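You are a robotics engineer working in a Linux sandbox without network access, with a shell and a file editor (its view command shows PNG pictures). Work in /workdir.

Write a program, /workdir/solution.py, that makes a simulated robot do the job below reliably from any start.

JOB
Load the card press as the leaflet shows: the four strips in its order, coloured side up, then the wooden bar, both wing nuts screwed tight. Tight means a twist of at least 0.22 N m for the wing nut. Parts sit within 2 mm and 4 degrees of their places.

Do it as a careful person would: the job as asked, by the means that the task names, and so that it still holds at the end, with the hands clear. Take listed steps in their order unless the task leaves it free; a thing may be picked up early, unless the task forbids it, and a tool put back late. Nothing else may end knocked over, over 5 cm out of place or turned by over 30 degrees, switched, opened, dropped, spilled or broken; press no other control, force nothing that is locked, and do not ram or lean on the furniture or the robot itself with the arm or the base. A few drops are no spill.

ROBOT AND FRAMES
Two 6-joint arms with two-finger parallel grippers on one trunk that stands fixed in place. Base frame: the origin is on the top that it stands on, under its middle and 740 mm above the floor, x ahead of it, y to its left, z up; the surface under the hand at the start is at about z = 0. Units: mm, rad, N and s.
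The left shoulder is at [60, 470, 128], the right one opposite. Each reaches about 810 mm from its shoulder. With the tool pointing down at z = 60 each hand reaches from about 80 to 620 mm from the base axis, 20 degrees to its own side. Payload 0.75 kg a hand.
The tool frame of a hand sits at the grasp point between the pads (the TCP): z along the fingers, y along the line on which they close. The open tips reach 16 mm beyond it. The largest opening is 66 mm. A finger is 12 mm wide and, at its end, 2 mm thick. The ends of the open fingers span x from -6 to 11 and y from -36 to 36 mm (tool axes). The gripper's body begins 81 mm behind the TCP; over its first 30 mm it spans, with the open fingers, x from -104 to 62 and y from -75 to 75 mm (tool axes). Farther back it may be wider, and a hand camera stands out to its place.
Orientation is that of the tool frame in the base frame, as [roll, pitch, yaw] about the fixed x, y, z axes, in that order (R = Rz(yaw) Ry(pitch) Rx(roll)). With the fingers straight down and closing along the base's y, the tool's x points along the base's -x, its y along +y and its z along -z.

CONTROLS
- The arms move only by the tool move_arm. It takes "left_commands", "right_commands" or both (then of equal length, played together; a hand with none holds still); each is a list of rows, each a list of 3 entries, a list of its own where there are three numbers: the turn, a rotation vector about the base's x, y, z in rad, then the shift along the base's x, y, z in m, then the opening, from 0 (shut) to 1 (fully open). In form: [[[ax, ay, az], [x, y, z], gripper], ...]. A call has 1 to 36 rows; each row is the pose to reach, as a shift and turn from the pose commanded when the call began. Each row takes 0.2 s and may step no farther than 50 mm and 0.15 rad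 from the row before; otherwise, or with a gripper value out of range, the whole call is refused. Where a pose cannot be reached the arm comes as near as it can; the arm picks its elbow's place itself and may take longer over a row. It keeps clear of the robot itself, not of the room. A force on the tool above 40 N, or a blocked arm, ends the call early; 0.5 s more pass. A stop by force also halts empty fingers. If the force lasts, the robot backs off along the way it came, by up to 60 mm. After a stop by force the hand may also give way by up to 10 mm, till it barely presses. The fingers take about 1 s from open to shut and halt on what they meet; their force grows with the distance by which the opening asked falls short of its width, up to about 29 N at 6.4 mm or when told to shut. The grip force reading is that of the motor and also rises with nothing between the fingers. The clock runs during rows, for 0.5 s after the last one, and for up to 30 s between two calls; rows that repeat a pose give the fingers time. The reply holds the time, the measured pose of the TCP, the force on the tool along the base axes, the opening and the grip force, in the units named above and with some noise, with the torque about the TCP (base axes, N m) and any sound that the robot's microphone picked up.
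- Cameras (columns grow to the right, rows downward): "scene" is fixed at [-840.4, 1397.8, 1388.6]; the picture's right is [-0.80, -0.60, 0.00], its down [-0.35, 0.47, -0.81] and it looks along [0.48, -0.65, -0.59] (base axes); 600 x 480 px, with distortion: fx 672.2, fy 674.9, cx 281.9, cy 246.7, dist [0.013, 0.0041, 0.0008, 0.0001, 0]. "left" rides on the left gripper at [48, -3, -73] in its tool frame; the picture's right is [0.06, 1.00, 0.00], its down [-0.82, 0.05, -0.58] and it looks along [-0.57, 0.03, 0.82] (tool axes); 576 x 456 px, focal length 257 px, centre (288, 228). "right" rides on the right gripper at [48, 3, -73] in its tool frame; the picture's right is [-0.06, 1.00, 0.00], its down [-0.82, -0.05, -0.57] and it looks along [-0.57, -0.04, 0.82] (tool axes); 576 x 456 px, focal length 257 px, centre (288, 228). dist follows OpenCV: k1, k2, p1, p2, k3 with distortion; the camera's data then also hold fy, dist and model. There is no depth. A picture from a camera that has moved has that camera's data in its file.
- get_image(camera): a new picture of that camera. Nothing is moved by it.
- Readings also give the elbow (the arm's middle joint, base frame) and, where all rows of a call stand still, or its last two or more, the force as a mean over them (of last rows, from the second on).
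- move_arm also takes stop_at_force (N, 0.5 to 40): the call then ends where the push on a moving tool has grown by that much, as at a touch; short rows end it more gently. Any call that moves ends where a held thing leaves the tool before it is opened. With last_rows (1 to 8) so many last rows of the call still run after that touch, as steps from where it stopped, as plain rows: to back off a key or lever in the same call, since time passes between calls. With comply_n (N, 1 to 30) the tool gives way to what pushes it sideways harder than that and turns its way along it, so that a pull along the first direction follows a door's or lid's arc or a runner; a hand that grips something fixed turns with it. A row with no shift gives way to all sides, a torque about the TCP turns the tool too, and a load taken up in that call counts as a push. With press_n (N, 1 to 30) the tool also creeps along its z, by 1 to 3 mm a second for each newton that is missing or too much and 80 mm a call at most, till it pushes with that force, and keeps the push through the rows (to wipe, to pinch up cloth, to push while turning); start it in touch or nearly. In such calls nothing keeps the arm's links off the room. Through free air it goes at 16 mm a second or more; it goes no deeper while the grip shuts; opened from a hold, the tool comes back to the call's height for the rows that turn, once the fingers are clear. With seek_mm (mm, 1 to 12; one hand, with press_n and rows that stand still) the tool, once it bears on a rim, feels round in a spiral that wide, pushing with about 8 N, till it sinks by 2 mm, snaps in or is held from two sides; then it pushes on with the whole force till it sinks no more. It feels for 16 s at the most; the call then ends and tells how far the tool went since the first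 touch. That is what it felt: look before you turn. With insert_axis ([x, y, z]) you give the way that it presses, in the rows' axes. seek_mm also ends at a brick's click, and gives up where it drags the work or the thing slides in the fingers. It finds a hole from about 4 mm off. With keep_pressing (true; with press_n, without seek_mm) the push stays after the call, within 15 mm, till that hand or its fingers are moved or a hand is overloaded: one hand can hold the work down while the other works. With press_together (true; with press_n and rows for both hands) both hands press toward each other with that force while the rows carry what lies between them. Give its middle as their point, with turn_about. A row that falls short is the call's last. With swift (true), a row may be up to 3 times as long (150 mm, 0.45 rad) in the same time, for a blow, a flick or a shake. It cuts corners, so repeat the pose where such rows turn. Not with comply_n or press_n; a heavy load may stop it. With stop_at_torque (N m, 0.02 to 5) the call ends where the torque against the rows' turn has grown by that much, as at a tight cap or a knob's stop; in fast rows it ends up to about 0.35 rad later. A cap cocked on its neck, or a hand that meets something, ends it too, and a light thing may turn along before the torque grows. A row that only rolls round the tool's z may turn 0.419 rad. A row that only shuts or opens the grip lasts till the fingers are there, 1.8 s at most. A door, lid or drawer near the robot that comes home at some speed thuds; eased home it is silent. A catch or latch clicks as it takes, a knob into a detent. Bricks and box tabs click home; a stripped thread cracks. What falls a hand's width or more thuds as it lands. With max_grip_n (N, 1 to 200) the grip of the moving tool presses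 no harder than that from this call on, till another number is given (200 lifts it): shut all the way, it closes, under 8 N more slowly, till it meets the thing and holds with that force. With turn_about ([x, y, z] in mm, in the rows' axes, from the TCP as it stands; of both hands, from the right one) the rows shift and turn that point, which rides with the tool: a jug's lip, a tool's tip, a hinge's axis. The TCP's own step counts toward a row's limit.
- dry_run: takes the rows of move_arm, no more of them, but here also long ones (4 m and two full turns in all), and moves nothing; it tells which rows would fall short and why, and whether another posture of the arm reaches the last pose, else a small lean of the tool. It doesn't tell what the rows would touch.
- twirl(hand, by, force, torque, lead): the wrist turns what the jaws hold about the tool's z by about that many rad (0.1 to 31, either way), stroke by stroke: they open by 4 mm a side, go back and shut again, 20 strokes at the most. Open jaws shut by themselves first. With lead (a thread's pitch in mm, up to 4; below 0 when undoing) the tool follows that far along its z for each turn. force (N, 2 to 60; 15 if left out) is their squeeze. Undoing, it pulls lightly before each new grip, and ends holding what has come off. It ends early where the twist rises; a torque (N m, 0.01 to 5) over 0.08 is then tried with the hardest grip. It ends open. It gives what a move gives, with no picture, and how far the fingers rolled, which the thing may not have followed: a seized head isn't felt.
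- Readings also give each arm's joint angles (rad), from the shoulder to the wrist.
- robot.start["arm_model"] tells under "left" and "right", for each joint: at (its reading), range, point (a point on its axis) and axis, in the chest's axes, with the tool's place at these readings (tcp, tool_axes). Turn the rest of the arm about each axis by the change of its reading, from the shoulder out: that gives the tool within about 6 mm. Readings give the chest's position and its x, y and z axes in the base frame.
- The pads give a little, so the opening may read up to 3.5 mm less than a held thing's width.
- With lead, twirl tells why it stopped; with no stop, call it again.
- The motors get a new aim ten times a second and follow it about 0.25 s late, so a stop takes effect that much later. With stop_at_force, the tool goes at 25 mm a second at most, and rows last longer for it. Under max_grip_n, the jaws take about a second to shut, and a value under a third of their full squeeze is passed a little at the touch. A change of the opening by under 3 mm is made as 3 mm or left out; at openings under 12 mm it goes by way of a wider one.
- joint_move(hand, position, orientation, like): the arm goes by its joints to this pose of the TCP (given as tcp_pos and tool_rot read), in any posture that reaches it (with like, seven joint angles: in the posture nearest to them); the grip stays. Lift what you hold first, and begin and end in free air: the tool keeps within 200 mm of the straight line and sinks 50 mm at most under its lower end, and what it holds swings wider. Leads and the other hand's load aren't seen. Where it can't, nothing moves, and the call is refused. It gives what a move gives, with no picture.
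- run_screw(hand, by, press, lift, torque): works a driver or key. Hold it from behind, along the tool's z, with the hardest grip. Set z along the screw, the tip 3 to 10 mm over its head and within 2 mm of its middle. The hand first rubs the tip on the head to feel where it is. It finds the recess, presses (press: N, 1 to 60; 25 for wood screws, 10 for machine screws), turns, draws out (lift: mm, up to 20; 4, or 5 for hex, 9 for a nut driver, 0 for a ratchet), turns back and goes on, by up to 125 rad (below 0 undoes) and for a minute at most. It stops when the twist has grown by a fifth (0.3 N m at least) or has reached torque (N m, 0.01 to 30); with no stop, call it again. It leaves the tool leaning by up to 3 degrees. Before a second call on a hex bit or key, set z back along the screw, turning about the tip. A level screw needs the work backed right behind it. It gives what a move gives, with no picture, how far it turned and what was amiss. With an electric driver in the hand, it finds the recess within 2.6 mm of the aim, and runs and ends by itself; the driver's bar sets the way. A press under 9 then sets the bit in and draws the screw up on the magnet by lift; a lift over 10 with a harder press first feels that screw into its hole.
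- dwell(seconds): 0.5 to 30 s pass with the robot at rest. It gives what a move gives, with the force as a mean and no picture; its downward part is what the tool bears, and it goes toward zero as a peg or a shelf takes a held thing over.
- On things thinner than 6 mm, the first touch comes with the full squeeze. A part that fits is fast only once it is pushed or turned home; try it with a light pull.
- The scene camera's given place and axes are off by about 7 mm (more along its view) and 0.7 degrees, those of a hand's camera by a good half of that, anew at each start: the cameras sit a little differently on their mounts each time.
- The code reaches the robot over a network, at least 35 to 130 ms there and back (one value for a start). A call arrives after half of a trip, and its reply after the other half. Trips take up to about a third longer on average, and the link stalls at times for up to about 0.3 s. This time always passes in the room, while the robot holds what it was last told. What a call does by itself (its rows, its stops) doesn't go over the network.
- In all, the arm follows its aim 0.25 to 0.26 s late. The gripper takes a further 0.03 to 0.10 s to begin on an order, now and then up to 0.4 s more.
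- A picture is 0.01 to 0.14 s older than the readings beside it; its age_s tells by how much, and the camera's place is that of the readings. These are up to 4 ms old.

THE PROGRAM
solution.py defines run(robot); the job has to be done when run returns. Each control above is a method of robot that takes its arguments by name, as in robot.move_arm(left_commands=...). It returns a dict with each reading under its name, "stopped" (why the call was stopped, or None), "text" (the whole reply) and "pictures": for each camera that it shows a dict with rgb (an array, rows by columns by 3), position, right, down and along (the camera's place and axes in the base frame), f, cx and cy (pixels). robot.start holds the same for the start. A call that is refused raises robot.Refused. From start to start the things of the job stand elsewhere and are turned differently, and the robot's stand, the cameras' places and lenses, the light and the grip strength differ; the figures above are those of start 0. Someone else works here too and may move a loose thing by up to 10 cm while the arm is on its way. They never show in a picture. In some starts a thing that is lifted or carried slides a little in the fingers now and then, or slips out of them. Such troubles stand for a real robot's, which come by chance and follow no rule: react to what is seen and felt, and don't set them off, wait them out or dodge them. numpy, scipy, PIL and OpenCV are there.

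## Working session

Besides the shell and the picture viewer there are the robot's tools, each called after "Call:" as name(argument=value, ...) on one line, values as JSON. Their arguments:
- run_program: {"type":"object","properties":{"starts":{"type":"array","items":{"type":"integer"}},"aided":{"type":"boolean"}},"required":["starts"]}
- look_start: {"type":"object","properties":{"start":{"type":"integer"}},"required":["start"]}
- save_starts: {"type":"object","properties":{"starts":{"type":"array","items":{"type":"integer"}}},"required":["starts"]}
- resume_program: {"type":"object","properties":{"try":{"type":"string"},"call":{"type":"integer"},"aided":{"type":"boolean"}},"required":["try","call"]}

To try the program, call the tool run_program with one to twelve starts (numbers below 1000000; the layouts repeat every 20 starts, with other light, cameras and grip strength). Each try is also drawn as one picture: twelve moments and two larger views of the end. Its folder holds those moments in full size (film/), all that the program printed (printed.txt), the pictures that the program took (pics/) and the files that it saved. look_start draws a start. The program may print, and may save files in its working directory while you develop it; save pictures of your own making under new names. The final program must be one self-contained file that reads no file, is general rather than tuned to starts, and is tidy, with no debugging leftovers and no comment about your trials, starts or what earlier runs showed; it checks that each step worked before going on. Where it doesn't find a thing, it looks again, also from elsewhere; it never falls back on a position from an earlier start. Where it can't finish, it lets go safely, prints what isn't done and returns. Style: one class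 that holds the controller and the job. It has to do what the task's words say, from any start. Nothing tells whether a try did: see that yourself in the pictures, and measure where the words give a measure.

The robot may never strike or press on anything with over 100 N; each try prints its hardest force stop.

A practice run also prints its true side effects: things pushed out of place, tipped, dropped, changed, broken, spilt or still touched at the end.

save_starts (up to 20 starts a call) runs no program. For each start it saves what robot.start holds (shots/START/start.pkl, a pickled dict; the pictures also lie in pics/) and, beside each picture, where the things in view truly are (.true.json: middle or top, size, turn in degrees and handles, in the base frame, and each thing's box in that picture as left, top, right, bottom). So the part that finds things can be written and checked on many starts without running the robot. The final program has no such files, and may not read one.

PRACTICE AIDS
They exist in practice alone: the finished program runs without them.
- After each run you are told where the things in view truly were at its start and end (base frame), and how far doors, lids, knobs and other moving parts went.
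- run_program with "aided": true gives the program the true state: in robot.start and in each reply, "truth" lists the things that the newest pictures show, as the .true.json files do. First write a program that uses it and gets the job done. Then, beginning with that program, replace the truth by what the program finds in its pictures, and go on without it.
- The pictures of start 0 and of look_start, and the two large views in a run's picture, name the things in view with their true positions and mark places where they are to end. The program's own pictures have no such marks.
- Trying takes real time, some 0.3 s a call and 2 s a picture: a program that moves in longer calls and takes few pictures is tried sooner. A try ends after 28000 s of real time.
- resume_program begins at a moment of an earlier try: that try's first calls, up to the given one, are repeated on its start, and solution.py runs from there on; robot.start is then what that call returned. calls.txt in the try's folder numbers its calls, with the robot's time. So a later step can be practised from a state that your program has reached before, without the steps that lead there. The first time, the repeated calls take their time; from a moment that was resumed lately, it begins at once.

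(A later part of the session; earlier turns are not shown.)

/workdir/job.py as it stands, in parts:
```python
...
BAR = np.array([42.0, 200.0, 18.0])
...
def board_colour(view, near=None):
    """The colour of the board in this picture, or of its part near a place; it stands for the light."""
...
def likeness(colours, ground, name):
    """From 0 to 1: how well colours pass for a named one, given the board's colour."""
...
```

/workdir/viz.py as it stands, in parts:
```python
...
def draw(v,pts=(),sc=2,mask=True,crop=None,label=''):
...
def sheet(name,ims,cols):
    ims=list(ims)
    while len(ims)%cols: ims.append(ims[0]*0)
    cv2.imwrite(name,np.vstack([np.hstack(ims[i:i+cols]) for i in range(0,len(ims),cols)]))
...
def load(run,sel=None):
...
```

```bash
cd /workdir; cat src/o_nut.py; cat k18.py; cat viz.py; cat ed.py; cat lg.sh
```

```text
    # ------------------------------------------------------------ finding and fetching wing nuts

    def easiest(self, arm, poses, extra=0.0, opening=0.0, room=-4.0):
        """Of these poses, the least awkward one that the arm can come down to with its hand open and
        at which the fingers have that much room, or None."""
        def cramped(pose):
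            return (self.too_low(withdrawn(pose, 45), FULL_OPENING, 6) > -6
                    or max(self.too_low(pose, share * opening, max(room, 1)) for share in (0.5, 1)) > -room)

        costs = np.array([np.inf if cramped(pose) else self.awkwardness(arm, [withdrawn(pose, 45), pose])
                          for pose in poses]) + extra
        for index in np.argsort(costs)[:np.isfinite(costs).sum()]:
            if self.allowed(arm, [withdrawn(poses[index], 45), poses[index]]):
                return poses[index]
        return None

    def sweep(self, spots, least_room):
        """The places where loose nuts seem to lie, the best scores first; one on the bar is in the way
        and ranks higher."""
        found = []
        for arm in sorted(self.arms, key=lambda arm: arm.parked):
            for view in self.overview(arm, spots):
                for busy, spot in nut_spots(view):
                    on_bar = spot[2] > BAR_TOP
                    room = np.inf if on_bar else self.headroom(spot[None])
                    if (room >= least_room and carry(inverse(footing(arm)), spot)[0] > 20
                            and all(np.linalg.norm(spot - stud) > 25 for stud in self.fitted_studs())):
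                        score, pose = nut_guesses([view], spot, 9, 1)[0]
                        found.append((score + 4 * busy - 0.2 * (room < 25) + 0.4 * on_bar, carry(pose, NUT_MIDDLE)))
        places = []
        for score, spot in sorted(found, key=lambda sighting: -sighting[0]):
            if all(np.linalg.norm(spot - other) > 22 for _, other in places):
                seen = sum(np.linalg.norm(spot - other) < 12 for _, other in found)
                places.append((score + 0.05 * min(seen - 1, 4), spot))
        return sorted(places, key=lambda place: -place[0])

    def close_views(self, spot):
        """Near pictures of a spot from two sides, or from one where no arm gets to both."""
        changes = np.array(list(product((0, -0.8, 0.8, -1.6, 1.6, 3), (0, -0.3, 0.3, -0.6), (0, 20, 40))))
        plans = []
        for arm in self.nearest_arms(spot):
            self.take_turn(arm)
            poses = [self.easiest(arm, [downward([*spot[:2], ground_under(spot) + 54 + higher],
                                                 self.bearing(arm, spot) + aside + swing, lean + back)
                                        for swing, back, higher in changes],
                                  np.abs(changes) @ [0.8, 2, 0.1], FULL_OPENING, 8)
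                     for lean, aside in ((0.4, -0.5), (-0.1, 0.5))]
            plans.append((arm, [pose for pose in poses if pose is not None]))
            if len(plans[-1][1]) == 2:
                break
        arm, poses = max(plans, key=lambda plan: len(plan[1]))
        self.take_turn(arm)
        views = []
        for pose in poses:
            self.come_down(arm, withdrawn(pose, 45), pose)
            views.append(self.look(arm))
        return views

    def find_nut(self):
        """The pose of a loose nut: looks where one was last seen, then searches ever closer."""
        empty = []
        for spots, least_score, least_room in ((None, 0, 0), (NUT_VIEWS, 0.65, 6), (OVERVIEWS + SURVEY, 0.5, 0)):
            if spots is not None:
                self.sightings = [spot for score, spot in self.sweep(spots, least_room) if score > least_score
                                  and all(np.linalg.norm(spot - other) > 6 for other in empty)]
            for spot in self.sightings[:1 if spots is None else 6]:
                del self.sightings[0]
                views = self.close_views(spot)
                score, nut = fit_nut(views, spot) if views else (0, None)
                if score > NUT_SCORE:
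                    return nut
                empty.append(spot)
        raise RuntimeError("no loose wing nut was found")

    def plan_setting_down(self, arm, taker, placing):
        """The spot on the board and the heading at which placing(spot, heading) is easiest for
        one arm, and the other things leave the taker room to pick the nut up."""
        plans, least = [], np.inf
        for spot in np.mgrid[-140:-80:25, -280:281:35, 0:1].reshape(3, -1).T + BOARD_TOP * Z:
            own = self.awkwardness(taker, [downward(spot + 50 * Z, self.bearing(taker, spot))])
            own += max(0, 60 - self.headroom(spot[None])) / 30 + abs(spot[1]) / 200
            for heading in np.radians(np.arange(0, 360, 15)) if own < least + 2 else []:
                pose = placing(spot, heading)
                hand = carry(pose, np.r_[HAND[-4:], [[0, 0, FINGER_TIP]]])
                if all(np.linalg.norm(hand - other, axis=1).min() > 65 for other in self.sightings[1:3]):
                    cost = own + self.awkwardness(arm, [pose, shifted(pose, 50 * Z)])
                    if cost < least + 2:
                        plans.append((cost, spot, heading))
                        least = min(least, cost)
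        for _, spot, heading in sorted(plans, key=itemgetter(0)):
            pose = placing(spot, heading)
            if self.allowed(arm, [shifted(pose, 40 * Z), withdrawn(pose, 25), pose], 2.0):
                return spot, heading
        raise RuntimeError("there is no room to set a wing nut down")

    def pinch(self, arm, nut, pose, opening, force):
        """Comes down to a pose on a nut with the fingers that far apart, and shuts them."""
        self.take_turn(arm)
        self.come_down(arm, withdrawn(pose, 45))
        view = self.look(arm)
        score, seen = refine_nut([view], [edge_maps(view, 0)], nut, False)
        if score < 0.75 * NUT_SCORE or np.linalg.norm(carry(nut, NUT_MIDDLE) - carry(seen, NUT_MIDDLE)) > 3.5:
            raise RuntimeError("the wing nut is not where it was seen")
        self.set_grip(arm, opening)
        self.settle(arm, withdrawn(pose, 16), 1.0, 3)
        self.settle(arm, pose, 0.8, 4)
        self.set_grip(arm, 0, force)
        arm.source = self.pose(arm)

    def set_down(self, arm, pose):
        width = arm.opening
        self.come_down(arm, shifted(pose, 40 * Z))
        self.settle(arm, shifted(pose, 8 * Z), 1.5, 3)
        if abs(arm.opening - width) > 4:
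            raise RuntimeError("the wing nut slipped out of the fingers")
        self.touch_down(arm, pose)

    def stand_nut(self, nut, taker):
        """Takes a lying nut by the faces of its boss and tips it onto its base within the
        taker's reach. Returns where, or None if no hand gets at those faces."""
        for arm in self.nearest_arms(nut[:3, 3]):
            grip = self.easiest(arm, boss_grips(nut), opening=20)
            if grip is not None:
                break
        else:
            return None
        side = np.sign(grip[:3, 1] @ nut[:3, 2])
        spot, heading = self.plan_setting_down(arm, taker, lambda *where: tipping_pose(*where, side))
        self.pinch(arm, nut, shifted(grip, max(0, self.too_low(grip, 20) + 1.5) * Z), 20, 15)
        if abs(arm.opening - BOSS_HEIGHT) > 2.5:
            arm.source = None
            raise RuntimeError("the wing nut was missed")
        pose, ahead = tipping_pose(spot, heading, side), turn(heading * Z) @ X
        self.set_down(arm, pose)
        self.release(arm, 11)
        self.glide(arm, shifted(pose, Z - 22 * ahead), 2.0)
        return spot - 2 * ahead

    def shift_nut(self, nut, taker):
        """Takes a nut as it can be taken and lays it where there is room. Returns where."""
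        middle = carry(nut, NUT_MIDDLE)
        grounds = ground_under(carry(nut, np.concatenate(nut_solids())))
        tips = np.r_[middle[:2], grounds.max(where=grounds < middle[2], initial=0) + 2]
        span = np.arctan2(nut[1, 0], nut[0, 0])
        changes = np.array([(swing, lean) for swing in np.arange(12) * np.pi / 6 for lean in (0, -0.35, 0.35)])
        poses = [withdrawn(downward(tips, span + swing, lean), FINGER_TIP) for swing, lean in changes]
        for arm in self.nearest_arms(middle):
            grip = self.easiest(arm, poses, 3 * np.abs(np.sin(changes)).sum(1), 52)
            if grip is not None:
                break
        else:
            raise RuntimeError("a wing nut is out of reach")

        def placing(spot, heading):
            # One that balances on its wings is set down askew, so that it lies over.
            askew = turn(0.25 * (nut[2, 2] < -0.9) * nut[:3, 0])
            return frame(turn(heading * Z) @ askew, spot + 3 * Z) @ shifted(grip, -tips + 2 * Z)

        spot, heading = self.plan_setting_down(arm, taker, placing)
        self.pinch(arm, nut, grip, 52, 20)
        if arm.opening < 1.5:
            raise RuntimeError("the wing nut was missed")
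        self.set_down(arm, placing(spot, heading))
        self.release(arm, 25)
        return spot

    def fetch_nut(self, arm):
        """Gets a nut upright into the arm's hand. Returns its pose in the tool's frame."""
        for _ in range(5):
            nut = self.find_nut()
            upright = nut[2, 2] > 0.97
            self.sightings.insert(0, carry(nut, NUT_MIDDLE))
            grip = self.easiest(arm, upright_grips(nut), opening=34) if upright else None
            if grip is not None:
                self.pinch(arm, nut, grip, 34, 200)
                self.check_boss(arm)
                return frame(np.diag([1.0, -1, -1]), carry(inverse(arm.source), nut[:3, 3]) * [1, 0, 1])
            spot = None if upright else self.stand_nut(nut, arm)
            self.sightings[0] = self.shift_nut(nut, arm) if spot is None else spot
        raise RuntimeError("the wing nut would not stand")

    # ------------------------------------------------------------ screwing

    @staticmethod
    def check_boss(arm):
        if not 12 < arm.opening < 17.5:
            raise RuntimeError("the wing nut is not in the fingers")

    def stud(self, arm, height):
        return carry(self.press, [0, arm.side * STUD_Y, height])

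    @staticmethod
    def wound(arm):
        """How far the wrist has rolled clockwise from the middle of its range."""
        return -arm.side * arm.joints[5]

    def over_stud(self, arm, height, wound):
        """The tool's pose on the axis of the arm's stud, at a roll of the wrist."""
        place = self.stud(arm, height)
        joints = self.posture(arm, downward(place, self.bearing(arm, place)))
        if joints is None:
            raise RuntimeError(f"the {arm.name} stud is out of reach")
        return downward(place, self.bearing(arm, place) - wound - arm.side * joints[5])

    def roll(self, arm, by, step, **options):
        """Rolls the wrist clockwise."""
        angles = np.linspace(0, by, int(abs(by) / step) + 2)[1:]
        return self.play(arm, [arm.aim - arm.side * angle * np.eye(6)[5] for angle in angles], **options)

    def start_nut(self, arm, held):
        """Feels the held nut onto the arm's stud and turns it till a light pull shows it fast."""
        def holding(base):
            pose = self.over_stud(arm, base, -FIRST_TURN / 2)
            return shifted(pose, -pose[:3, :3] @ held[:3, 3])

        for radius in SEARCH_RADII:
            self.rise(arm, TRAVEL)
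            self.check_boss(arm)
            self.go(arm, holding(STUD_TOP + 25))
            self.glide(arm, holding(STUD_TOP + 12), 5.0)
            self.check_boss(arm)
            self.feel_down(arm, holding(STUD_TOP), radius, LEAD_IN + 3)
            self.roll(arm, FIRST_TURN, 0.2, stop_at_torque=0.2)
            turned = self.pose(arm)
            self.play(arm, self.shaken(self.line(arm, shifted(turned, 10 * Z), 2.0), fade=6))
            self.check_boss(arm)
            if self.pose(arm)[2, 3] < turned[2, 3] + 4:
                del self.sightings[0]
                self.glide(arm, turned)
                self.release(arm, FULL_OPENING)
                return
        raise RuntimeError("the wing nut would not go onto its stud")

    def nut_on_stud(self, arm):
        """Looks at the arm's stud from two sides. Returns the pose of the nut on it, or None."""
        self.take_turn(arm)
        views = []
        for wound in (0.8, -0.8):
            self.go(arm, self.over_stud(arm, TRAVEL - 10, wound))
            views.append(self.look(arm))
        score, nut = fit_threaded_nut(views, self.stud(arm, self.stack_top))
        arm.threaded = score > NUT_SCORE
        return nut if arm.threaded else None

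    def tighten(self, arm, friction):
        """Turns on in small steps. Returns whether the twist came up and stayed."""
        twists = [0.0]
        while min(twists[-2:]) < TWIST and len(twists) < 20 and self.wound(arm) < 2.85:
            self.roll(arm, 0.04, 0.1)
            twists.append(arm.torque[2] - friction)
        return min(twists[-2:]) >= TWIST

    def screw_down(self, arm, nut):
        """Pushes the wings round with the fingers' edges, by half turns, till the nut is tight."""
        height = self.stack_top + 9 + FINGER_TIP
        across = np.arctan2(*self.over_stud(arm, height, 0)[1::-1, 0]) - np.arctan2(*nut[1::-1, 0])
        idle = [0.1]
        for _ in range(18):
            across = (across + 2.6) % np.pi - 2.6
            pose = self.over_stud(arm, height, across)
            self.roll(arm, across - self.wound(arm), 0.4)
            if np.linalg.norm(offset(self.pose(arm), pose)[3:]) > 3:
                self.settle(arm, pose, 1.5, 3)
            self.set_grip(arm, FORK)
            if self.roll(arm, STROKE_END - across, 0.13, stop_at_torque=0.18):
                idle.append(arm.torque[2])
                tight = False
            else:
                tight = self.tighten(arm, np.clip(np.median(idle), 0.05, 0.25))
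            across = self.wound(arm) - FORK_PLAY
            self.set_grip(arm, FULL_OPENING)
            if tight:
                return
        raise RuntimeError("the wing nut does not come tight")

    def fasten(self, arm):
        """Puts a nut on the arm's stud, unless one is there, and screws it tight."""
        nut = self.nut_on_stud(arm)
        if nut is None:
            self.start_nut(arm, self.fetch_nut(arm))
            nut = self.nut_on_stud(arm)
        if nut is None:
            raise RuntimeError("the wing nut did not stay on its stud")
        self.screw_down(arm, nut)
        nut = self.nut_on_stud(arm)
        if nut is None or nut[2, 3] > self.stack_top + 3:
            raise RuntimeError("the wing nut does not sit on the bar")

    # ------------------------------------------------------------ the job

    def run(self):
        todo = ["reading the leaflet", "the strips", "the bar", "the right wing nut", "the left wing nut"]
        try:
            order = self.insist(self.read_leaflet)
            todo[:2] = [f"the {colour} strip" for colour in order]
            for colour, size, squeeze in [(colour, STRIP, 9) for colour in order] + [("wood", BAR, 25)]:
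                self.insist(self.load_slab, SimpleNamespace(name=todo[0], colour=colour, size=size,
                                                            squeeze=squeeze, sought=False))
                del todo[0]
            for arm in (self.right, self.left):
                self.insist(self.fasten, arm)
                del todo[0]
            print(f"Done: {', '.join(order)}, the bar and both wing nuts.")
        except self.troubles as trouble:
            print(f"Gave up, as {trouble}. Not done: {', '.join(todo)}.")
        for step in (self.let_go, self.park):
            for arm in self.arms:
                with suppress(*self.troubles):
                    if not arm.parked:
                        step(arm)


def run(robot):
    CardPressJob(robot).run()
from viz import *
import glob,json,os,re
def scores_of(view,mode):
    sides = [(side, end) for side in (-1, 1) for end in (-1, 1)]
    pairs = [([side * 20, end * y, BLOCK_TOP], [side * 33, end * y, 16]) for side, end in sides for y in (10, 30, 50, 70)] if mode==0 else []
    pairs += [([side * 10, end * 103, BLOCK_TOP], [side * 10, end * 120, BLOCK_TOP]) for side, end in sides]
    pairs += [([side * 45, end * y, 18], [side * 60, end * y, 18]) for side, end in sides for y in (98, 110)]
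    pairs += [([side * x, end * 120, 18], [side * x, end * 133, 18]) for side, end in sides for x in (31, 43)]
    if mode==2: pairs += [([side * 45, end * 104, 18], [side * 45, end * 80, 18]) for side, end in sides]+[([side * 33, end * 120, 18], [side * 14, end * 120, 18]) for side, end in sides]
    cells = np.array([(x, y, 0) for x in range(100, 560, 20) for y in range(-300, 320, 20)])
    pixels = project(view, cells[:, None, None] + np.array(pairs))
    values = sample(cv2.GaussianBlur(warmth(view.rgb), (0, 0), 1), pixels)
    seen = sample(1 - view.fingers, pixels).all(2)
    scores = ((np.clip((values[..., 0] - values[..., 1]) / 0.07, -1, 1) * seen).sum(1) / np.maximum(seen.sum(1), 0.7 * len(pairs)))
    o=np.argsort(scores)[::-1]
    return cells[o[0]],scores[o[0]],scores[o[1]]
R=[]
for d in sorted(glob.glob('runs/038*')+glob.glob('runs/033*')+glob.glob('runs/035*')):
    S=pickle.load(open(max(glob.glob(d+'/state_*.pkl'),key=lambda f:int(re.findall(r'\d+',f)[-1])),'rb'))
    F=sorted([f for f in glob.glob(d+'/pics/*.json') if not os.path.basename(f).startswith('000') and 'true' not in f],key=lambda f:int(os.path.basename(f).split('_')[0]))
    f=[f for f in F if 'left' in f][0]; j=json.load(open(f))
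    v=SimpleNamespace(rgb=cv2.imread(f[:-4]+'png')[...,::-1].copy(),focal=j['f'],centre=np.array([j['cx'],j['cy']])-.5,pose=CardPressJob.read_camera(j),opening=66)
    v.tool=v.pose@inverse(S['arms'][0].mount); v.fingers=finger_mask(v)
    v.pose=rough_on_grid(v,*grid_marks(v))
    r=[scores_of(v,m) for m in range(3)]
    print(d[5:],S['P'][:2],*['%s %.2f %.2f |'%(c[:2],a,b) for c,a,b in r])
from job import *
import pickle,sys
np.set_printoptions(suppress=True,linewidth=200,precision=2)
def prep(v):
    v.fingers=finger_mask(v); v.tones=np.log(cv2.GaussianBlur(v.rgb.astype(np.float32),(0,0),0.6)+40); return v
def draw(v,pts=(),sc=2,mask=True,crop=None,label=''):
    im=cv2.resize(v.rgb[...,::-1],None,fx=sc,fy=sc,interpolation=cv2.INTER_CUBIC)
    if mask:
        c,_=cv2.findContours(cv2.resize(v.fingers,None,fx=sc,fy=sc,interpolation=0),cv2.RETR_LIST,cv2.CHAIN_APPROX_SIMPLE); cv2.drawContours(im,c,-1,(255,128,0),1)
    for k,P in enumerate(pts):
        for u in (project(v,P).reshape(-1,2)+.5)*sc-.5:
            if abs(u).max()<5000: cv2.circle(im,tuple(int(round(x*16)) for x in u),16,[(0,255,0),(0,255,255),(255,0,255),(255,255,0)][k%4],-1,cv2.LINE_AA,4)
    if crop is not None:
        x,y,w,h=[int(c*sc) for c in crop]; im=cv2.copyMakeBorder(im,2000,2000,2000,2000,0)[2000+np.clip(y,-2000,1900):,2000+np.clip(x,-2000,1900):][:h,:w].copy()
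    cv2.putText(im,label or str(getattr(v,'n','')),(4,16),0,0.55,(0,255,0),2)
    return im
def sheet(name,ims,cols):
    ims=list(ims)
    while len(ims)%cols: ims.append(ims[0]*0)
    cv2.imwrite(name,np.vstack([np.hstack(ims[i:i+cols]) for i in range(0,len(ims),cols)]))
def fmt(T): return str(T[:3,3].round(2))+str(np.degrees(offset(np.eye(4),T)[:3]).round(2))

def nutfmt(T):
    ax=T[:3,2]; up=T[:3,:3].T@Z
    return '%s yaw %.0f tilt %.0f roll %.0f span %.0f'%(carry(T,NUT_MIDDLE).round(1),np.degrees(np.arctan2(ax[1],ax[0])),np.degrees(np.arccos(ax[2])),np.degrees(np.arctan(up[0]/(up[1]+1e-9))),np.degrees(np.arctan2(T[1,0],T[0,0])))
def nutdraw(v,T,sc=4,w=100,label=''):
    c=project(v,carry(T,NUT_MIDDLE)); return draw(v,[nut_silhouette(v,T,nut_solids(),3)[0]],sc,False,(c[0]-w/2,c[1]-w/2,w,w),label)

def load(run,sel=None):
    import glob,os
    d=glob.glob('/workdir/runs/%s'%run)[0]
    V=pickle.load(open(d+'/views.pkl','rb'))
    F=sorted([f for f in glob.glob(d+'/pics/*.png') if not os.path.basename(f).startswith('000')],key=lambda f:int(os.path.basename(f).split('_')[0]))
    N=[l[0] for l in pickle.load(open(d+'/log.pkl','rb')) if l[1]=='get_image']
    F=dict(zip(N[::-1],F[::-1]))
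    P=[np.array(t['centre'])*[1,1,0] for w in V for t in w.truth or [] if t['name']=='card press'][:1]
    V=[v for v in V if sel is None or sel(v)]
    for v in V:
        v.rgb=cv2.imread(F[v.n])[...,::-1].copy(); prep(v); v.P=P[0] if P else None
    return V
def sub(f,a,b,n=1):
    s=open('/workdir/src/'+f).read(); assert a in s,(f,a); open('/workdir/src/'+f,'w').write(s.replace(a,b) if n==0 else s.replace(a,b,n))
def cut(f,a,b,new):
    s=open('/workdir/src/'+f).read(); i=s.index(a); k=len(s) if b is None else s.index(b,i); open('/workdir/src/'+f,'w').write(s[:i]+new+s[k:])
#!/bin/sh
# lg.sh run from to
grep -v "  settle\|  roll 0.04\|  roll 4.[01]" runs/$1/dev.txt | awk -v a=${2:-0} -v b=${3:-99999} '{n=substr($1,2,length($1)-2)+0; if(n>=a&&n<=b)print}' | cut -c1-${4:-170}
```

```bash
cd /workdir; ls runs/041_start61/pics | head -60; cat > k20.py <<'E'
from viz import *
import glob,json,os,re
d='runs/041_start61'
ims=[cv2.imread(d+'/pics/%03d_right.png'%n) for n in (29,32,34,37,39,41) if os.path.exists(d+'/pics/%03d_right.png'%n)]
sheet('v/a.png',ims,3)
E
python k20.py; head -30 runs/041_start61/dev.txt
```

```text
000_left.json
000_left.png
000_right.json
000_right.png
000_scene.json
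000_scene.png
006_left.json
006_left.png
008_left.json
008_left.png
010_left.json
010_left.png
013_left.json
013_left.png
015_left.json
015_left.png
018_left.json
018_left.png
020_left.json
020_left.png
023_left.json
023_left.png
025_left.json
025_left.png
029_right.json
029_right.png
032_right.json
032_right.png
034_right.json
034_right.png
037_right.json
037_right.png
039_right.json
039_right.png
041_right.json
041_right.png
047_left.json
047_left.png
049_left.json
049_left.png
051_left.json
051_left.png
054_left.json
054_left.png
056_left.json
056_left.png
059_left.json
059_left.png
061_left.json
061_left.png
064_left.json
064_left.png
066_left.json
066_left.png
070_right.json
070_right.png
073_right.json
073_right.png
075_right.json
075_right.png
[0] SURVEY
[35] SURVEY
[68] SURVEY
[101] SURVEY
[134] SURVEY
[167] SURVEY
[200] SURVEY
[233] SURVEY
[266] SURVEY
[299] SURVEY
[332] SURVEY
[365] SURVEY
[399] END 641.1
```

View /workdir/v/a.png

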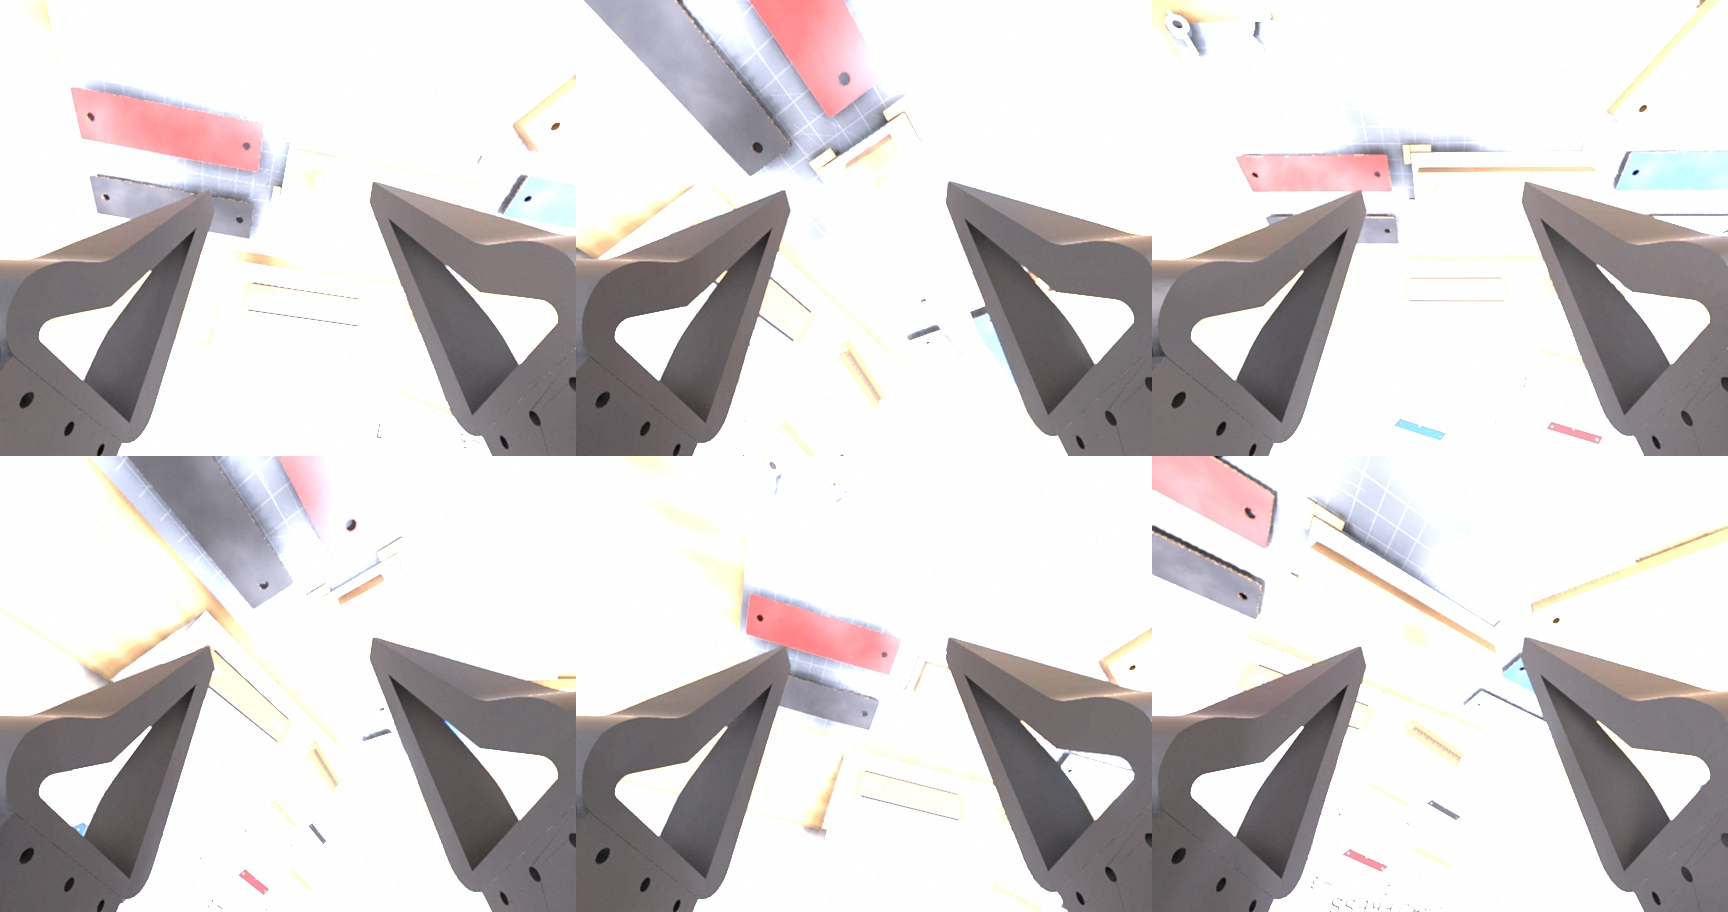

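```bash
cd /workdir; cat > k20.py <<'E'
from viz import *
import glob,json,os,re
d='runs/041_start61'
ims=[cv2.resize(cv2.imread(d+'/pics/'+n+'.png'),(576,456)) for n in ('000_scene','000_left','000_right','006_left','010_left','020_left')]
sheet('v/a.png',ims,3)
# saturation shares over all starts
R=[]
for f in sorted(glob.glob('runs/*/pics/000_left.png')+glob.glob('shots/*/pics/000_left.png')):
    s=int(re.findall(r'start(\d+)|shots/(\d+)',f)[0][0] or re.findall(r'shots/(\d+)',f)[0])
    if s in [r[0] for r in R]: continue
    r=[s]
    for c in ('left','right','scene'):
        im=cv2.imread(f.replace('000_left','000_'+c)); 
        r+= [(im.min(2)>250).mean().round(2), int(np.median(im))]
    R.append(r)
for r in sorted(R): print(r)
E
python k20.py; cat runs/041_start61/pics/029_right.json
```

```text
[0, np.float64(0.01), 131, np.float64(0.0), 100, np.float64(0.0), 137]
[1, np.float64(0.0), 117, np.float64(0.0), 132, np.float64(0.0), 138]
[2, np.float64(0.01), 143, np.float64(0.12), 169, np.float64(0.0), 147]
[3, np.float64(0.0), 99, np.float64(0.0), 115, np.float64(0.0), 141]
[4, np.float64(0.0), 98, np.float64(0.0), 111, np.float64(0.0), 133]
[5, np.float64(0.0), 135, np.float64(0.08), 159, np.float64(0.0), 132]
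[6, np.float64(0.0), 112, np.float64(0.0), 104, np.float64(0.0), 135]
[7, np.float64(0.06), 157, np.float64(0.0), 123, np.float64(0.0), 127]
[8, np.float64(0.0), 104, np.float64(0.0), 117, np.float64(0.0), 140]
[9, np.float64(0.01), 137, np.float64(0.0), 119, np.float64(0.0), 137]
[10, np.float64(0.0), 95, np.float64(0.0), 110, np.float64(0.0), 115]
[11, np.float64(0.01), 137, np.float64(0.0), 122, np.float64(0.0), 154]
[12, np.float64(0.0), 121, np.float64(0.0), 112, np.float64(0.0), 119]
[13, np.float64(0.02), 135, np.float64(0.0), 134, np.float64(0.0), 122]
[14, np.float64(0.0), 120, np.float64(0.0), 135, np.float64(0.0), 119]
[15, np.float64(0.0), 112, np.float64(0.01), 132, np.float64(0.0), 139]
[16, np.float64(0.0), 100, np.float64(0.01), 115, np.float64(0.0), 143]
[17, np.float64(0.0), 122, np.float64(0.01), 142, np.float64(0.01), 166]
[18, np.float64(0.0), 100, np.float64(0.0), 113, np.float64(0.0), 148]
[19, np.float64(0.0), 127, np.float64(0.06), 153, np.float64(0.04), 156]
[20, np.float64(0.01), 145, np.float64(0.0), 126, np.float64(0.0), 147]
[21, np.float64(0.0), 123, np.float64(0.0), 134, np.float64(0.01), 144]
[22, np.float64(0.0), 139, np.float64(0.0), 125, np.float64(0.01), 175]
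[23, np.float64(0.0), 122, np.float64(0.0), 120, np.float64(0.0), 108]
[24, np.float64(0.0), 124, np.float64(0.02), 154, np.float64(0.01), 180]
[25, np.float64(0.02), 135, np.float64(0.0), 121, np.float64(0.0), 146]
[26, np.float64(0.01), 119, np.float64(0.0), 118, np.float64(0.0), 124]
[27, np.float64(0.01), 123, np.float64(0.0), 128, np.float64(0.0), 153]
[28, np.float64(0.0), 107, np.float64(0.01), 132, np.float64(0.0), 140]
[29, np.float64(0.0), 120, np.float64(0.0), 113, np.float64(0.0), 135]
[30, np.float64(0.0), 77, np.float64(0.0), 103, np.float64(0.0), 134]
[31, np.float64(0.0), 153, np.float64(0.0), 136, np.float64(0.0), 163]
[32, np.float64(0.0), 108, np.float64(0.0), 113, np.float64(0.0), 106]
[33, np.float64(0.0), 132, np.float64(0.0), 136, np.float64(0.0), 139]
[34, np.float64(0.0), 128, np.float64(0.0), 108, np.float64(0.0), 143]
[35, np.float64(0.0), 117, np.float64(0.01), 125, np.float64(0.0), 125]
[36, np.float64(0.01), 131, np.float64(0.01), 123, np.float64(0.0), 140]
[37, np.float64(0.0), 124, np.float64(0.01), 121, np.float64(0.0), 134]
[38, np.float64(0.0), 129, np.float64(0.01), 124, np.float64(0.0), 127]
[39, np.float64(0.0), 128, np.float64(0.0), 115, np.float64(0.0), 133]
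[40, np.float64(0.01), 118, np.float64(0.01), 131, np.float64(0.0), 148]
[41, np.float64(0.01), 145, np.float64(0.04), 140, np.float64(0.0), 152]
[42, np.float64(0.01), 159, np.float64(0.01), 135, np.float64(0.0), 167]
[43, np.float64(0.0), 114, np.float64(0.01), 144, np.float64(0.0), 142]
[44, np.float64(0.0), 93, np.float64(0.0), 117, np.float64(0.0), 112]
[45, np.float64(0.01), 142, np.float64(0.0), 138, np.float64(0.0), 154]
[46, np.float64(0.03), 139, np.float64(0.05), 142, np.float64(0.0), 129]
[47, np.float64(0.0), 136, np.float64(0.0), 143, np.float64(0.01), 159]
[48, np.float64(0.01), 109, np.float64(0.0), 118, np.float64(0.0), 127]
[49, np.float64(0.0), 127, np.float64(0.02), 136, np.float64(0.0), 165]
[50, np.float64(0.0), 97, np.float64(0.0), 108, np.float64(0.0), 118]
[51, np.float64(0.02), 142, np.float64(0.0), 100, np.float64(0.0), 155]
[52, np.float64(0.01), 119, np.float64(0.0), 132, np.float64(0.0), 118]
[53, np.float64(0.0), 119, np.float64(0.0), 87, np.float64(0.0), 153]
[54, np.float64(0.0), 122, np.float64(0.0), 129, np.float64(0.0), 125]
[55, np.float64(0.0), 102, np.float64(0.0), 107, np.float64(0.0), 126]
[56, np.float64(0.01), 118, np.float64(0.0), 114, np.float64(0.0), 113]
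[57, np.float64(0.0), 112, np.float64(0.01), 124, np.float64(0.0), 147]
[58, np.float64(0.0), 133, np.float64(0.0), 115, np.float64(0.0), 128]
[59, np.float64(0.0), 131, np.float64(0.0), 143, np.float64(0.03), 160]
[60, np.float64(0.01), 138, np.float64(0.0), 135, np.float64(0.0), 152]
[61, np.float64(0.01), 130, np.float64(0.61), 254, np.float64(0.0), 134]
[62, np.float64(0.0), 116, np.float64(0.01), 135, np.float64(0.01), 122]
{"position": [310.3, -69.2, 291.6], "right": [-0.1352, 0.9908, 0.0029], "down": [0.8609, 0.116, 0.4952], "along": [0.4904, 0.0695, -0.8688], "f": 256.9, "cx": 288.0, "cy": 228.0, "age_s": 0.041}
```

View /workdir/v/a.png

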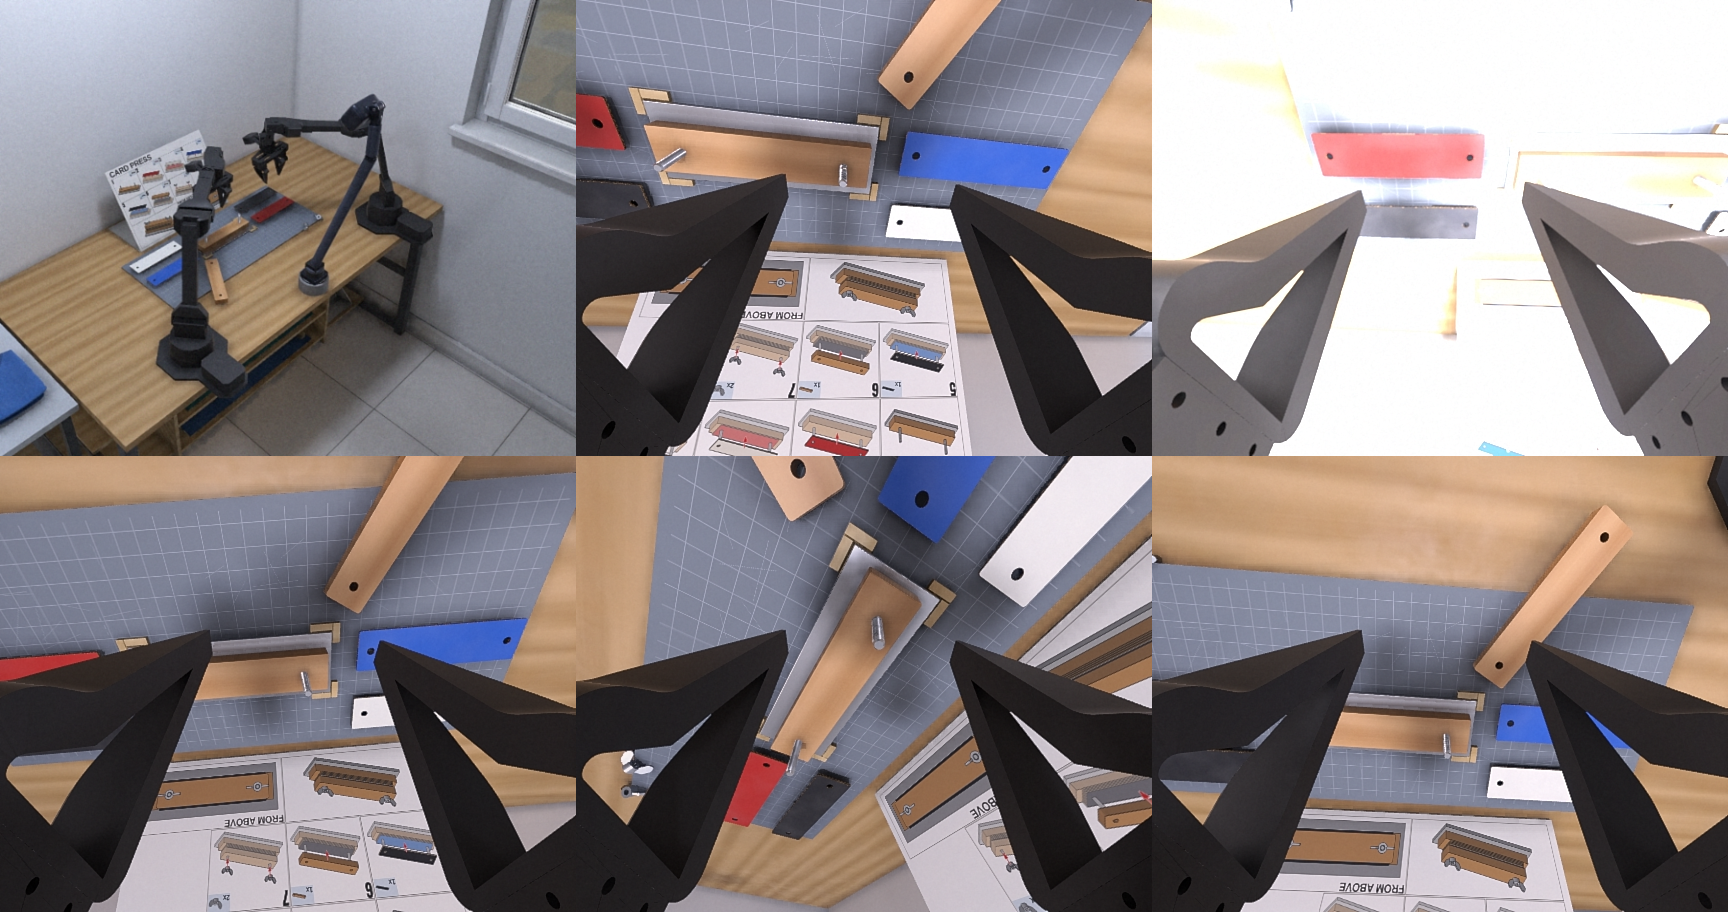

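```bash
cd /workdir; cat > k20.py <<'E'
from viz import *
import glob,json,os,re
d='runs/041_start61'
F=sorted(glob.glob(d+'/pics/*_right.png'),key=lambda f:int(os.path.basename(f).split('_')[0]))
for f in F[:14]+F[-7:]:
    im=cv2.imread(f); print(os.path.basename(f),(im.min(2)>250).mean().round(2),im[400:420,10:30].mean((0,1)),im[300:330,100:110].mean((0,1)))
for d in ('runs/041_start60','runs/041_start57'):
  F=sorted(glob.glob(d+'/pics/*_right.png'),key=lambda f:int(os.path.basename(f).split('_')[0]))
  for f in F[:16]:
    im=cv2.imread(f); print(os.path.basename(f),(im.min(2)>250).mean().round(2),im.mean().round(),im[400:420,10:30].mean((0,1)))
E
python k20.py; ./lg.sh 041_start57 140 215 200
```

```text
000_right.png 0.61 [96.97 94.69 99.75] [213.54 215.99 218.1 ]
029_right.png 0.62 [ 95.23  94.81 102.13] [216.79 218.43 220.66]
032_right.png 0.56 [82.09 80.66 87.08] [216.75 216.29 218.54]
034_right.png 0.63 [ 99.51  98.58 106.28] [218.05 218.9  220.99]
037_right.png 0.59 [81.83 79.44 84.11] [219.32 217.97 219.89]
039_right.png 0.63 [83.79 84.51 91.28] [214.65 215.77 217.91]
041_right.png 0.6 [82.98 80.83 85.94] [221.42 220.01 221.65]
070_right.png 0.59 [84.84 85.17 91.78] [209.53 214.28 216.89]
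073_right.png 0.58 [88.01 86.61 93.44] [218.53 218.11 220.47]
075_right.png 0.63 [ 97.74  96.64 104.04] [217.39 218.54 220.64]
078_right.png 0.6 [85.12 82.67 87.7 ] [220.57 219.29 221.2 ]
080_right.png 0.64 [86.24 87.17 94.27] [215.76 216.71 218.94]
082_right.png 0.61 [84.8  82.63 87.8 ] [222.08 220.7  222.26]
111_right.png 0.59 [86.3  86.97 93.72] [214.77 216.16 218.16]
409_right.png 0.61 [85.98 83.83 88.9 ] [222.33 220.96 222.67]
434_right.png 0.59 [85.58 86.28 92.97] [214.66 215.98 218.  ]
436_right.png 0.58 [82.43 80.91 88.05] [217.31 216.9  219.03]
438_right.png 0.6 [89.87 89.17 96.31] [213.08 215.44 217.91]
440_right.png 0.62 [90.7  87.85 92.99] [222.02 220.6  222.49]
442_right.png 0.65 [90.01 90.02 97.23] [217.27 217.93 220.1 ]
444_right.png 0.58 [80.3  78.57 84.95] [219.97 218.85 220.51]
000_right.png 0.0 123.0 [30.52 30.27 31.04]
029_right.png 0.0 120.0 [27.7  28.56 30.13]
032_right.png 0.01 121.0 [28.67 28.95 30.58]
034_right.png 0.0 113.0 [23.83 24.3  26.25]
036_right.png 0.01 116.0 [25.6  25.7  27.01]
039_right.png 0.0 100.0 [23.05 25.6  27.7 ]
042_right.png 0.0 113.0 [29.64 30.08 32.29]
044_right.png 0.0 124.0 [34.3  33.8  34.42]
047_right.png 0.0 115.0 [35.27 34.62 35.15]
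049_right.png 0.0 109.0 [24.42 24.68 26.75]
052_right.png 0.01 138.0 [34.35 34.3  35.27]
054_right.png 0.0 129.0 [30.3  29.54 29.88]
056_right.png 0.0 125.0 [32.44 31.84 32.27]
070_right.png 0.0 104.0 [23.15 23.34 24.88]
073_right.png 0.0 88.0 [22.18 22.57 24.76]
078_right.png 0.0 88.0 [36.6  37.28 39.59]
000_right.png 0.01 120.0 [36.05 39.43 42.88]
029_right.png 0.0 111.0 [28.52 31.84 35.42]
032_right.png 0.0 110.0 [27.66 31.84 36.24]
034_right.png 0.0 103.0 [24.08 28.26 33.02]
036_right.png 0.0 103.0 [24.01 27.16 31.35]
039_right.png 0.0 91.0 [22.15 27.49 33.32]
042_right.png 0.0 101.0 [26.69 30.81 34.1 ]
044_right.png 0.0 124.0 [30.8  34.17 38.17]
047_right.png 0.0 102.0 [28.04 30.74 32.68]
049_right.png 0.0 98.0 [24.09 28.7  34.41]
052_right.png 0.0 116.0 [33.41 36.81 39.98]
054_right.png 0.0 112.0 [34.43 36.79 39.08]
056_right.png 0.0 108.0 [32.36 34.94 37.19]
070_right.png 0.0 100.0 [26.25 29.46 33.38]
073_right.png 0.0 90.0 [27.2  30.18 34.14]
078_right.png 0.0 84.0 [21.31 24.57 29.68]
[141]   right holes [ -1.  -81.  100.   -0.6  79.  100.7] slip [0.1 0.1 0. ] [ 0.1 -0.1  0.2] F [-3.2 -5.3 -0.3] 49.5
[145]  feel 1.4 miss [ 1.1  0.8 -1.3] [ 0.5 -0.1 -0.1] F [-0.4  0.5  6.6] open 49.5 7.7 
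[146]   right holes [  0.9 -79.3  75.9   1.2  80.7  75.8] slip [ 0.   0.5 -0. ] [0.1 0.1 0.2] F [-0.4  0.5  6.6] 49.5
[148]   right holes [  1.1 -80.9  91.    0.7  79.1  88.5] slip [-0.2  0.   0.1] [ 0.  -0.1  0. ] F [-0.5 -1.5 -2.3] 49.5
[152]  feel 1.8 miss [ 0.4 -0.4 -6.9] [ 0.1 -0.2  0.2] F [-1.3 -2.1 -0.2] open 49.5 7.8 
[153]   right holes [  0.4 -80.3  69.9   0.2  79.7  71. ] slip [ 0.2 -0.2  0. ] [-0.1 -0.  -0.2] F [-1.3 -2.1 -0.2] 49.5
[155]   right holes [  0.7 -79.   56.1   1.   81.   53.8] slip [0.1 1.3 0.1] [ 0.4 -0.1  0.9] F [ 0.2 -2.   0.9] 49.5
[157]   right holes [  0.6 -79.2  51.1   0.7  80.7  45.6] slip [-0.1  1.9 -0.1] [0.7 0.1 1.2] F [-0.2 -0.4  0.7] 49.5
[160] black stacked True
[160] mark load_slab the bar t= None
[209] located wood [-411.  -260.5    6.6][-42.1  -3.8 163.5] truth [-200.  155.   15.] yaw 180 tilt 4 z [0.0, 30.0]
[210] not allowed right hand would fall short: row 5, 6, 7, 8, 9, 10, 11, 12, 13 (row 5: the arm would meet the robot's body; short by 33.0 mm and 0.506 rad; another posture of the arm reaches the las
[211] not allowed right hand would fall short: row 5, 6, 7, 8, 9, 10, 11, 12, 13 (row 5: the arm would meet the robot's body; short by 36.0 mm and 0.559 rad; another posture of the arm reaches the las
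[212] not allowed right hand would fall short: row 5, 6, 7, 8, 9, 10, 11, 12, 13 (row 5: the arm would meet the robot's body; short by 32.0 mm and 0.506 rad; another posture of the arm reaches the las
[213] not allowed right hand would fall short: row 5, 6, 7, 8, 9, 10, 11, 12, 13 (row 5: the arm would meet the robot's body; short by 39.0 mm and 0.611 rad; another posture of the arm reaches the las
[214] not allowed right hand would fall short: row 5, 6, 7, 8, 9, 10, 11, 12, 13 (row 5: the arm would meet the robot's body; short by 30.0 mm and 0.454 rad; another posture of the arm reaches the las
[215] not allowed right hand would fall short: row 5, 6, 7, 8, 9, 10, 11, 12, 13 (row 5: the arm would meet the robot's body; short by 33.0 mm and 0.506 rad; another posture of the arm reaches the las
```

```bash
cd /workdir; cat > k21.py <<'E'
from viz import *
V=load('041_start57',lambda v:v.n<210)
print([(v.n,v.arm,v.kind[-2:]) for v in V if v.n<50 or v.n>160])
part=SimpleNamespace(name='bar',colour='wood',size=BAR,squeeze=25)
t=[t for t in V[0].truth if 'bar' in t['name']][0]; print(t)
L=[v for v in V if v.arm=='left' and (10<v.n<22 or v.n>160)]
ims=[]
for v in L[:12]:
    lk=likeness(cv2.medianBlur(v.rgb,5),board_colour(v),'wood')
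    ims.append(draw(v,sc=1,mask=False))
sheet('v/a.png',ims,4)
E
python k21.py
```

```text
[(7, 'left', ['survey', '<genexpr>']), (9, 'left', ['survey', '<genexpr>']), (11, 'left', ['survey', '<genexpr>']), (13, 'left', ['survey', '<genexpr>']), (15, 'left', ['survey', '<genexpr>']), (17, 'left', ['survey', '<genexpr>']), (19, 'left', ['survey', '<genexpr>']), (21, 'left', ['survey', '<genexpr>']), (26, 'right', ['survey', '<genexpr>']), (28, 'right', ['survey', '<genexpr>']), (30, 'right', ['survey', '<genexpr>']), (32, 'right', ['survey', '<genexpr>']), (34, 'right', ['survey', '<genexpr>']), (36, 'right', ['survey', '<genexpr>']), (38, 'right', ['survey', '<genexpr>']), (40, 'right', ['survey', '<genexpr>']), (42, 'right', ['read_leaflet', '<genexpr>']), (44, 'right', ['read_leaflet', '<genexpr>']), (46, 'right', ['read_leaflet', '<genexpr>']), (49, 'left', ['read_leaflet', '<genexpr>']), (164, 'right', ['locate_slab', '<genexpr>']), (166, 'right', ['locate_slab', '<genexpr>']), (168, 'right', ['locate_slab', '<genexpr>']), (170, 'right', ['locate_slab', '<genexpr>']), (172, 'right', ['locate_slab', '<genexpr>']), (174, 'right', ['locate_slab', '<genexpr>']), (176, 'right', ['locate_slab', '<genexpr>']), (180, 'left', ['locate_slab', '<genexpr>']), (182, 'left', ['locate_slab', '<genexpr>']), (184, 'left', ['locate_slab', '<genexpr>']), (186, 'left', ['locate_slab', '<genexpr>']), (188, 'left', ['locate_slab', '<genexpr>']), (190, 'left', ['locate_slab', '<genexpr>']), (192, 'left', ['locate_slab', '<genexpr>']), (195, 'right', ['locate_slab', '<genexpr>']), (197, 'right', ['locate_slab', '<genexpr>']), (199, 'right', ['locate_slab', '<genexpr>']), (201, 'right', ['locate_slab', '<genexpr>']), (203, 'right', ['locate_slab', '<genexpr>']), (205, 'right', ['locate_slab',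 '<genexpr>']), (207, 'right', ['locate_slab', '<genexpr>']), (209, 'right', ['locate_slab', '<genexpr>'])]
{'name': 'press bar', 'centre': [139.0, 250.0, 15.0], 'size': [200.0, 42.0, 18.0], 'yaw': 180.0, 'tilt': 4, 'foot_top_z': [0.0, 30.0]}
```

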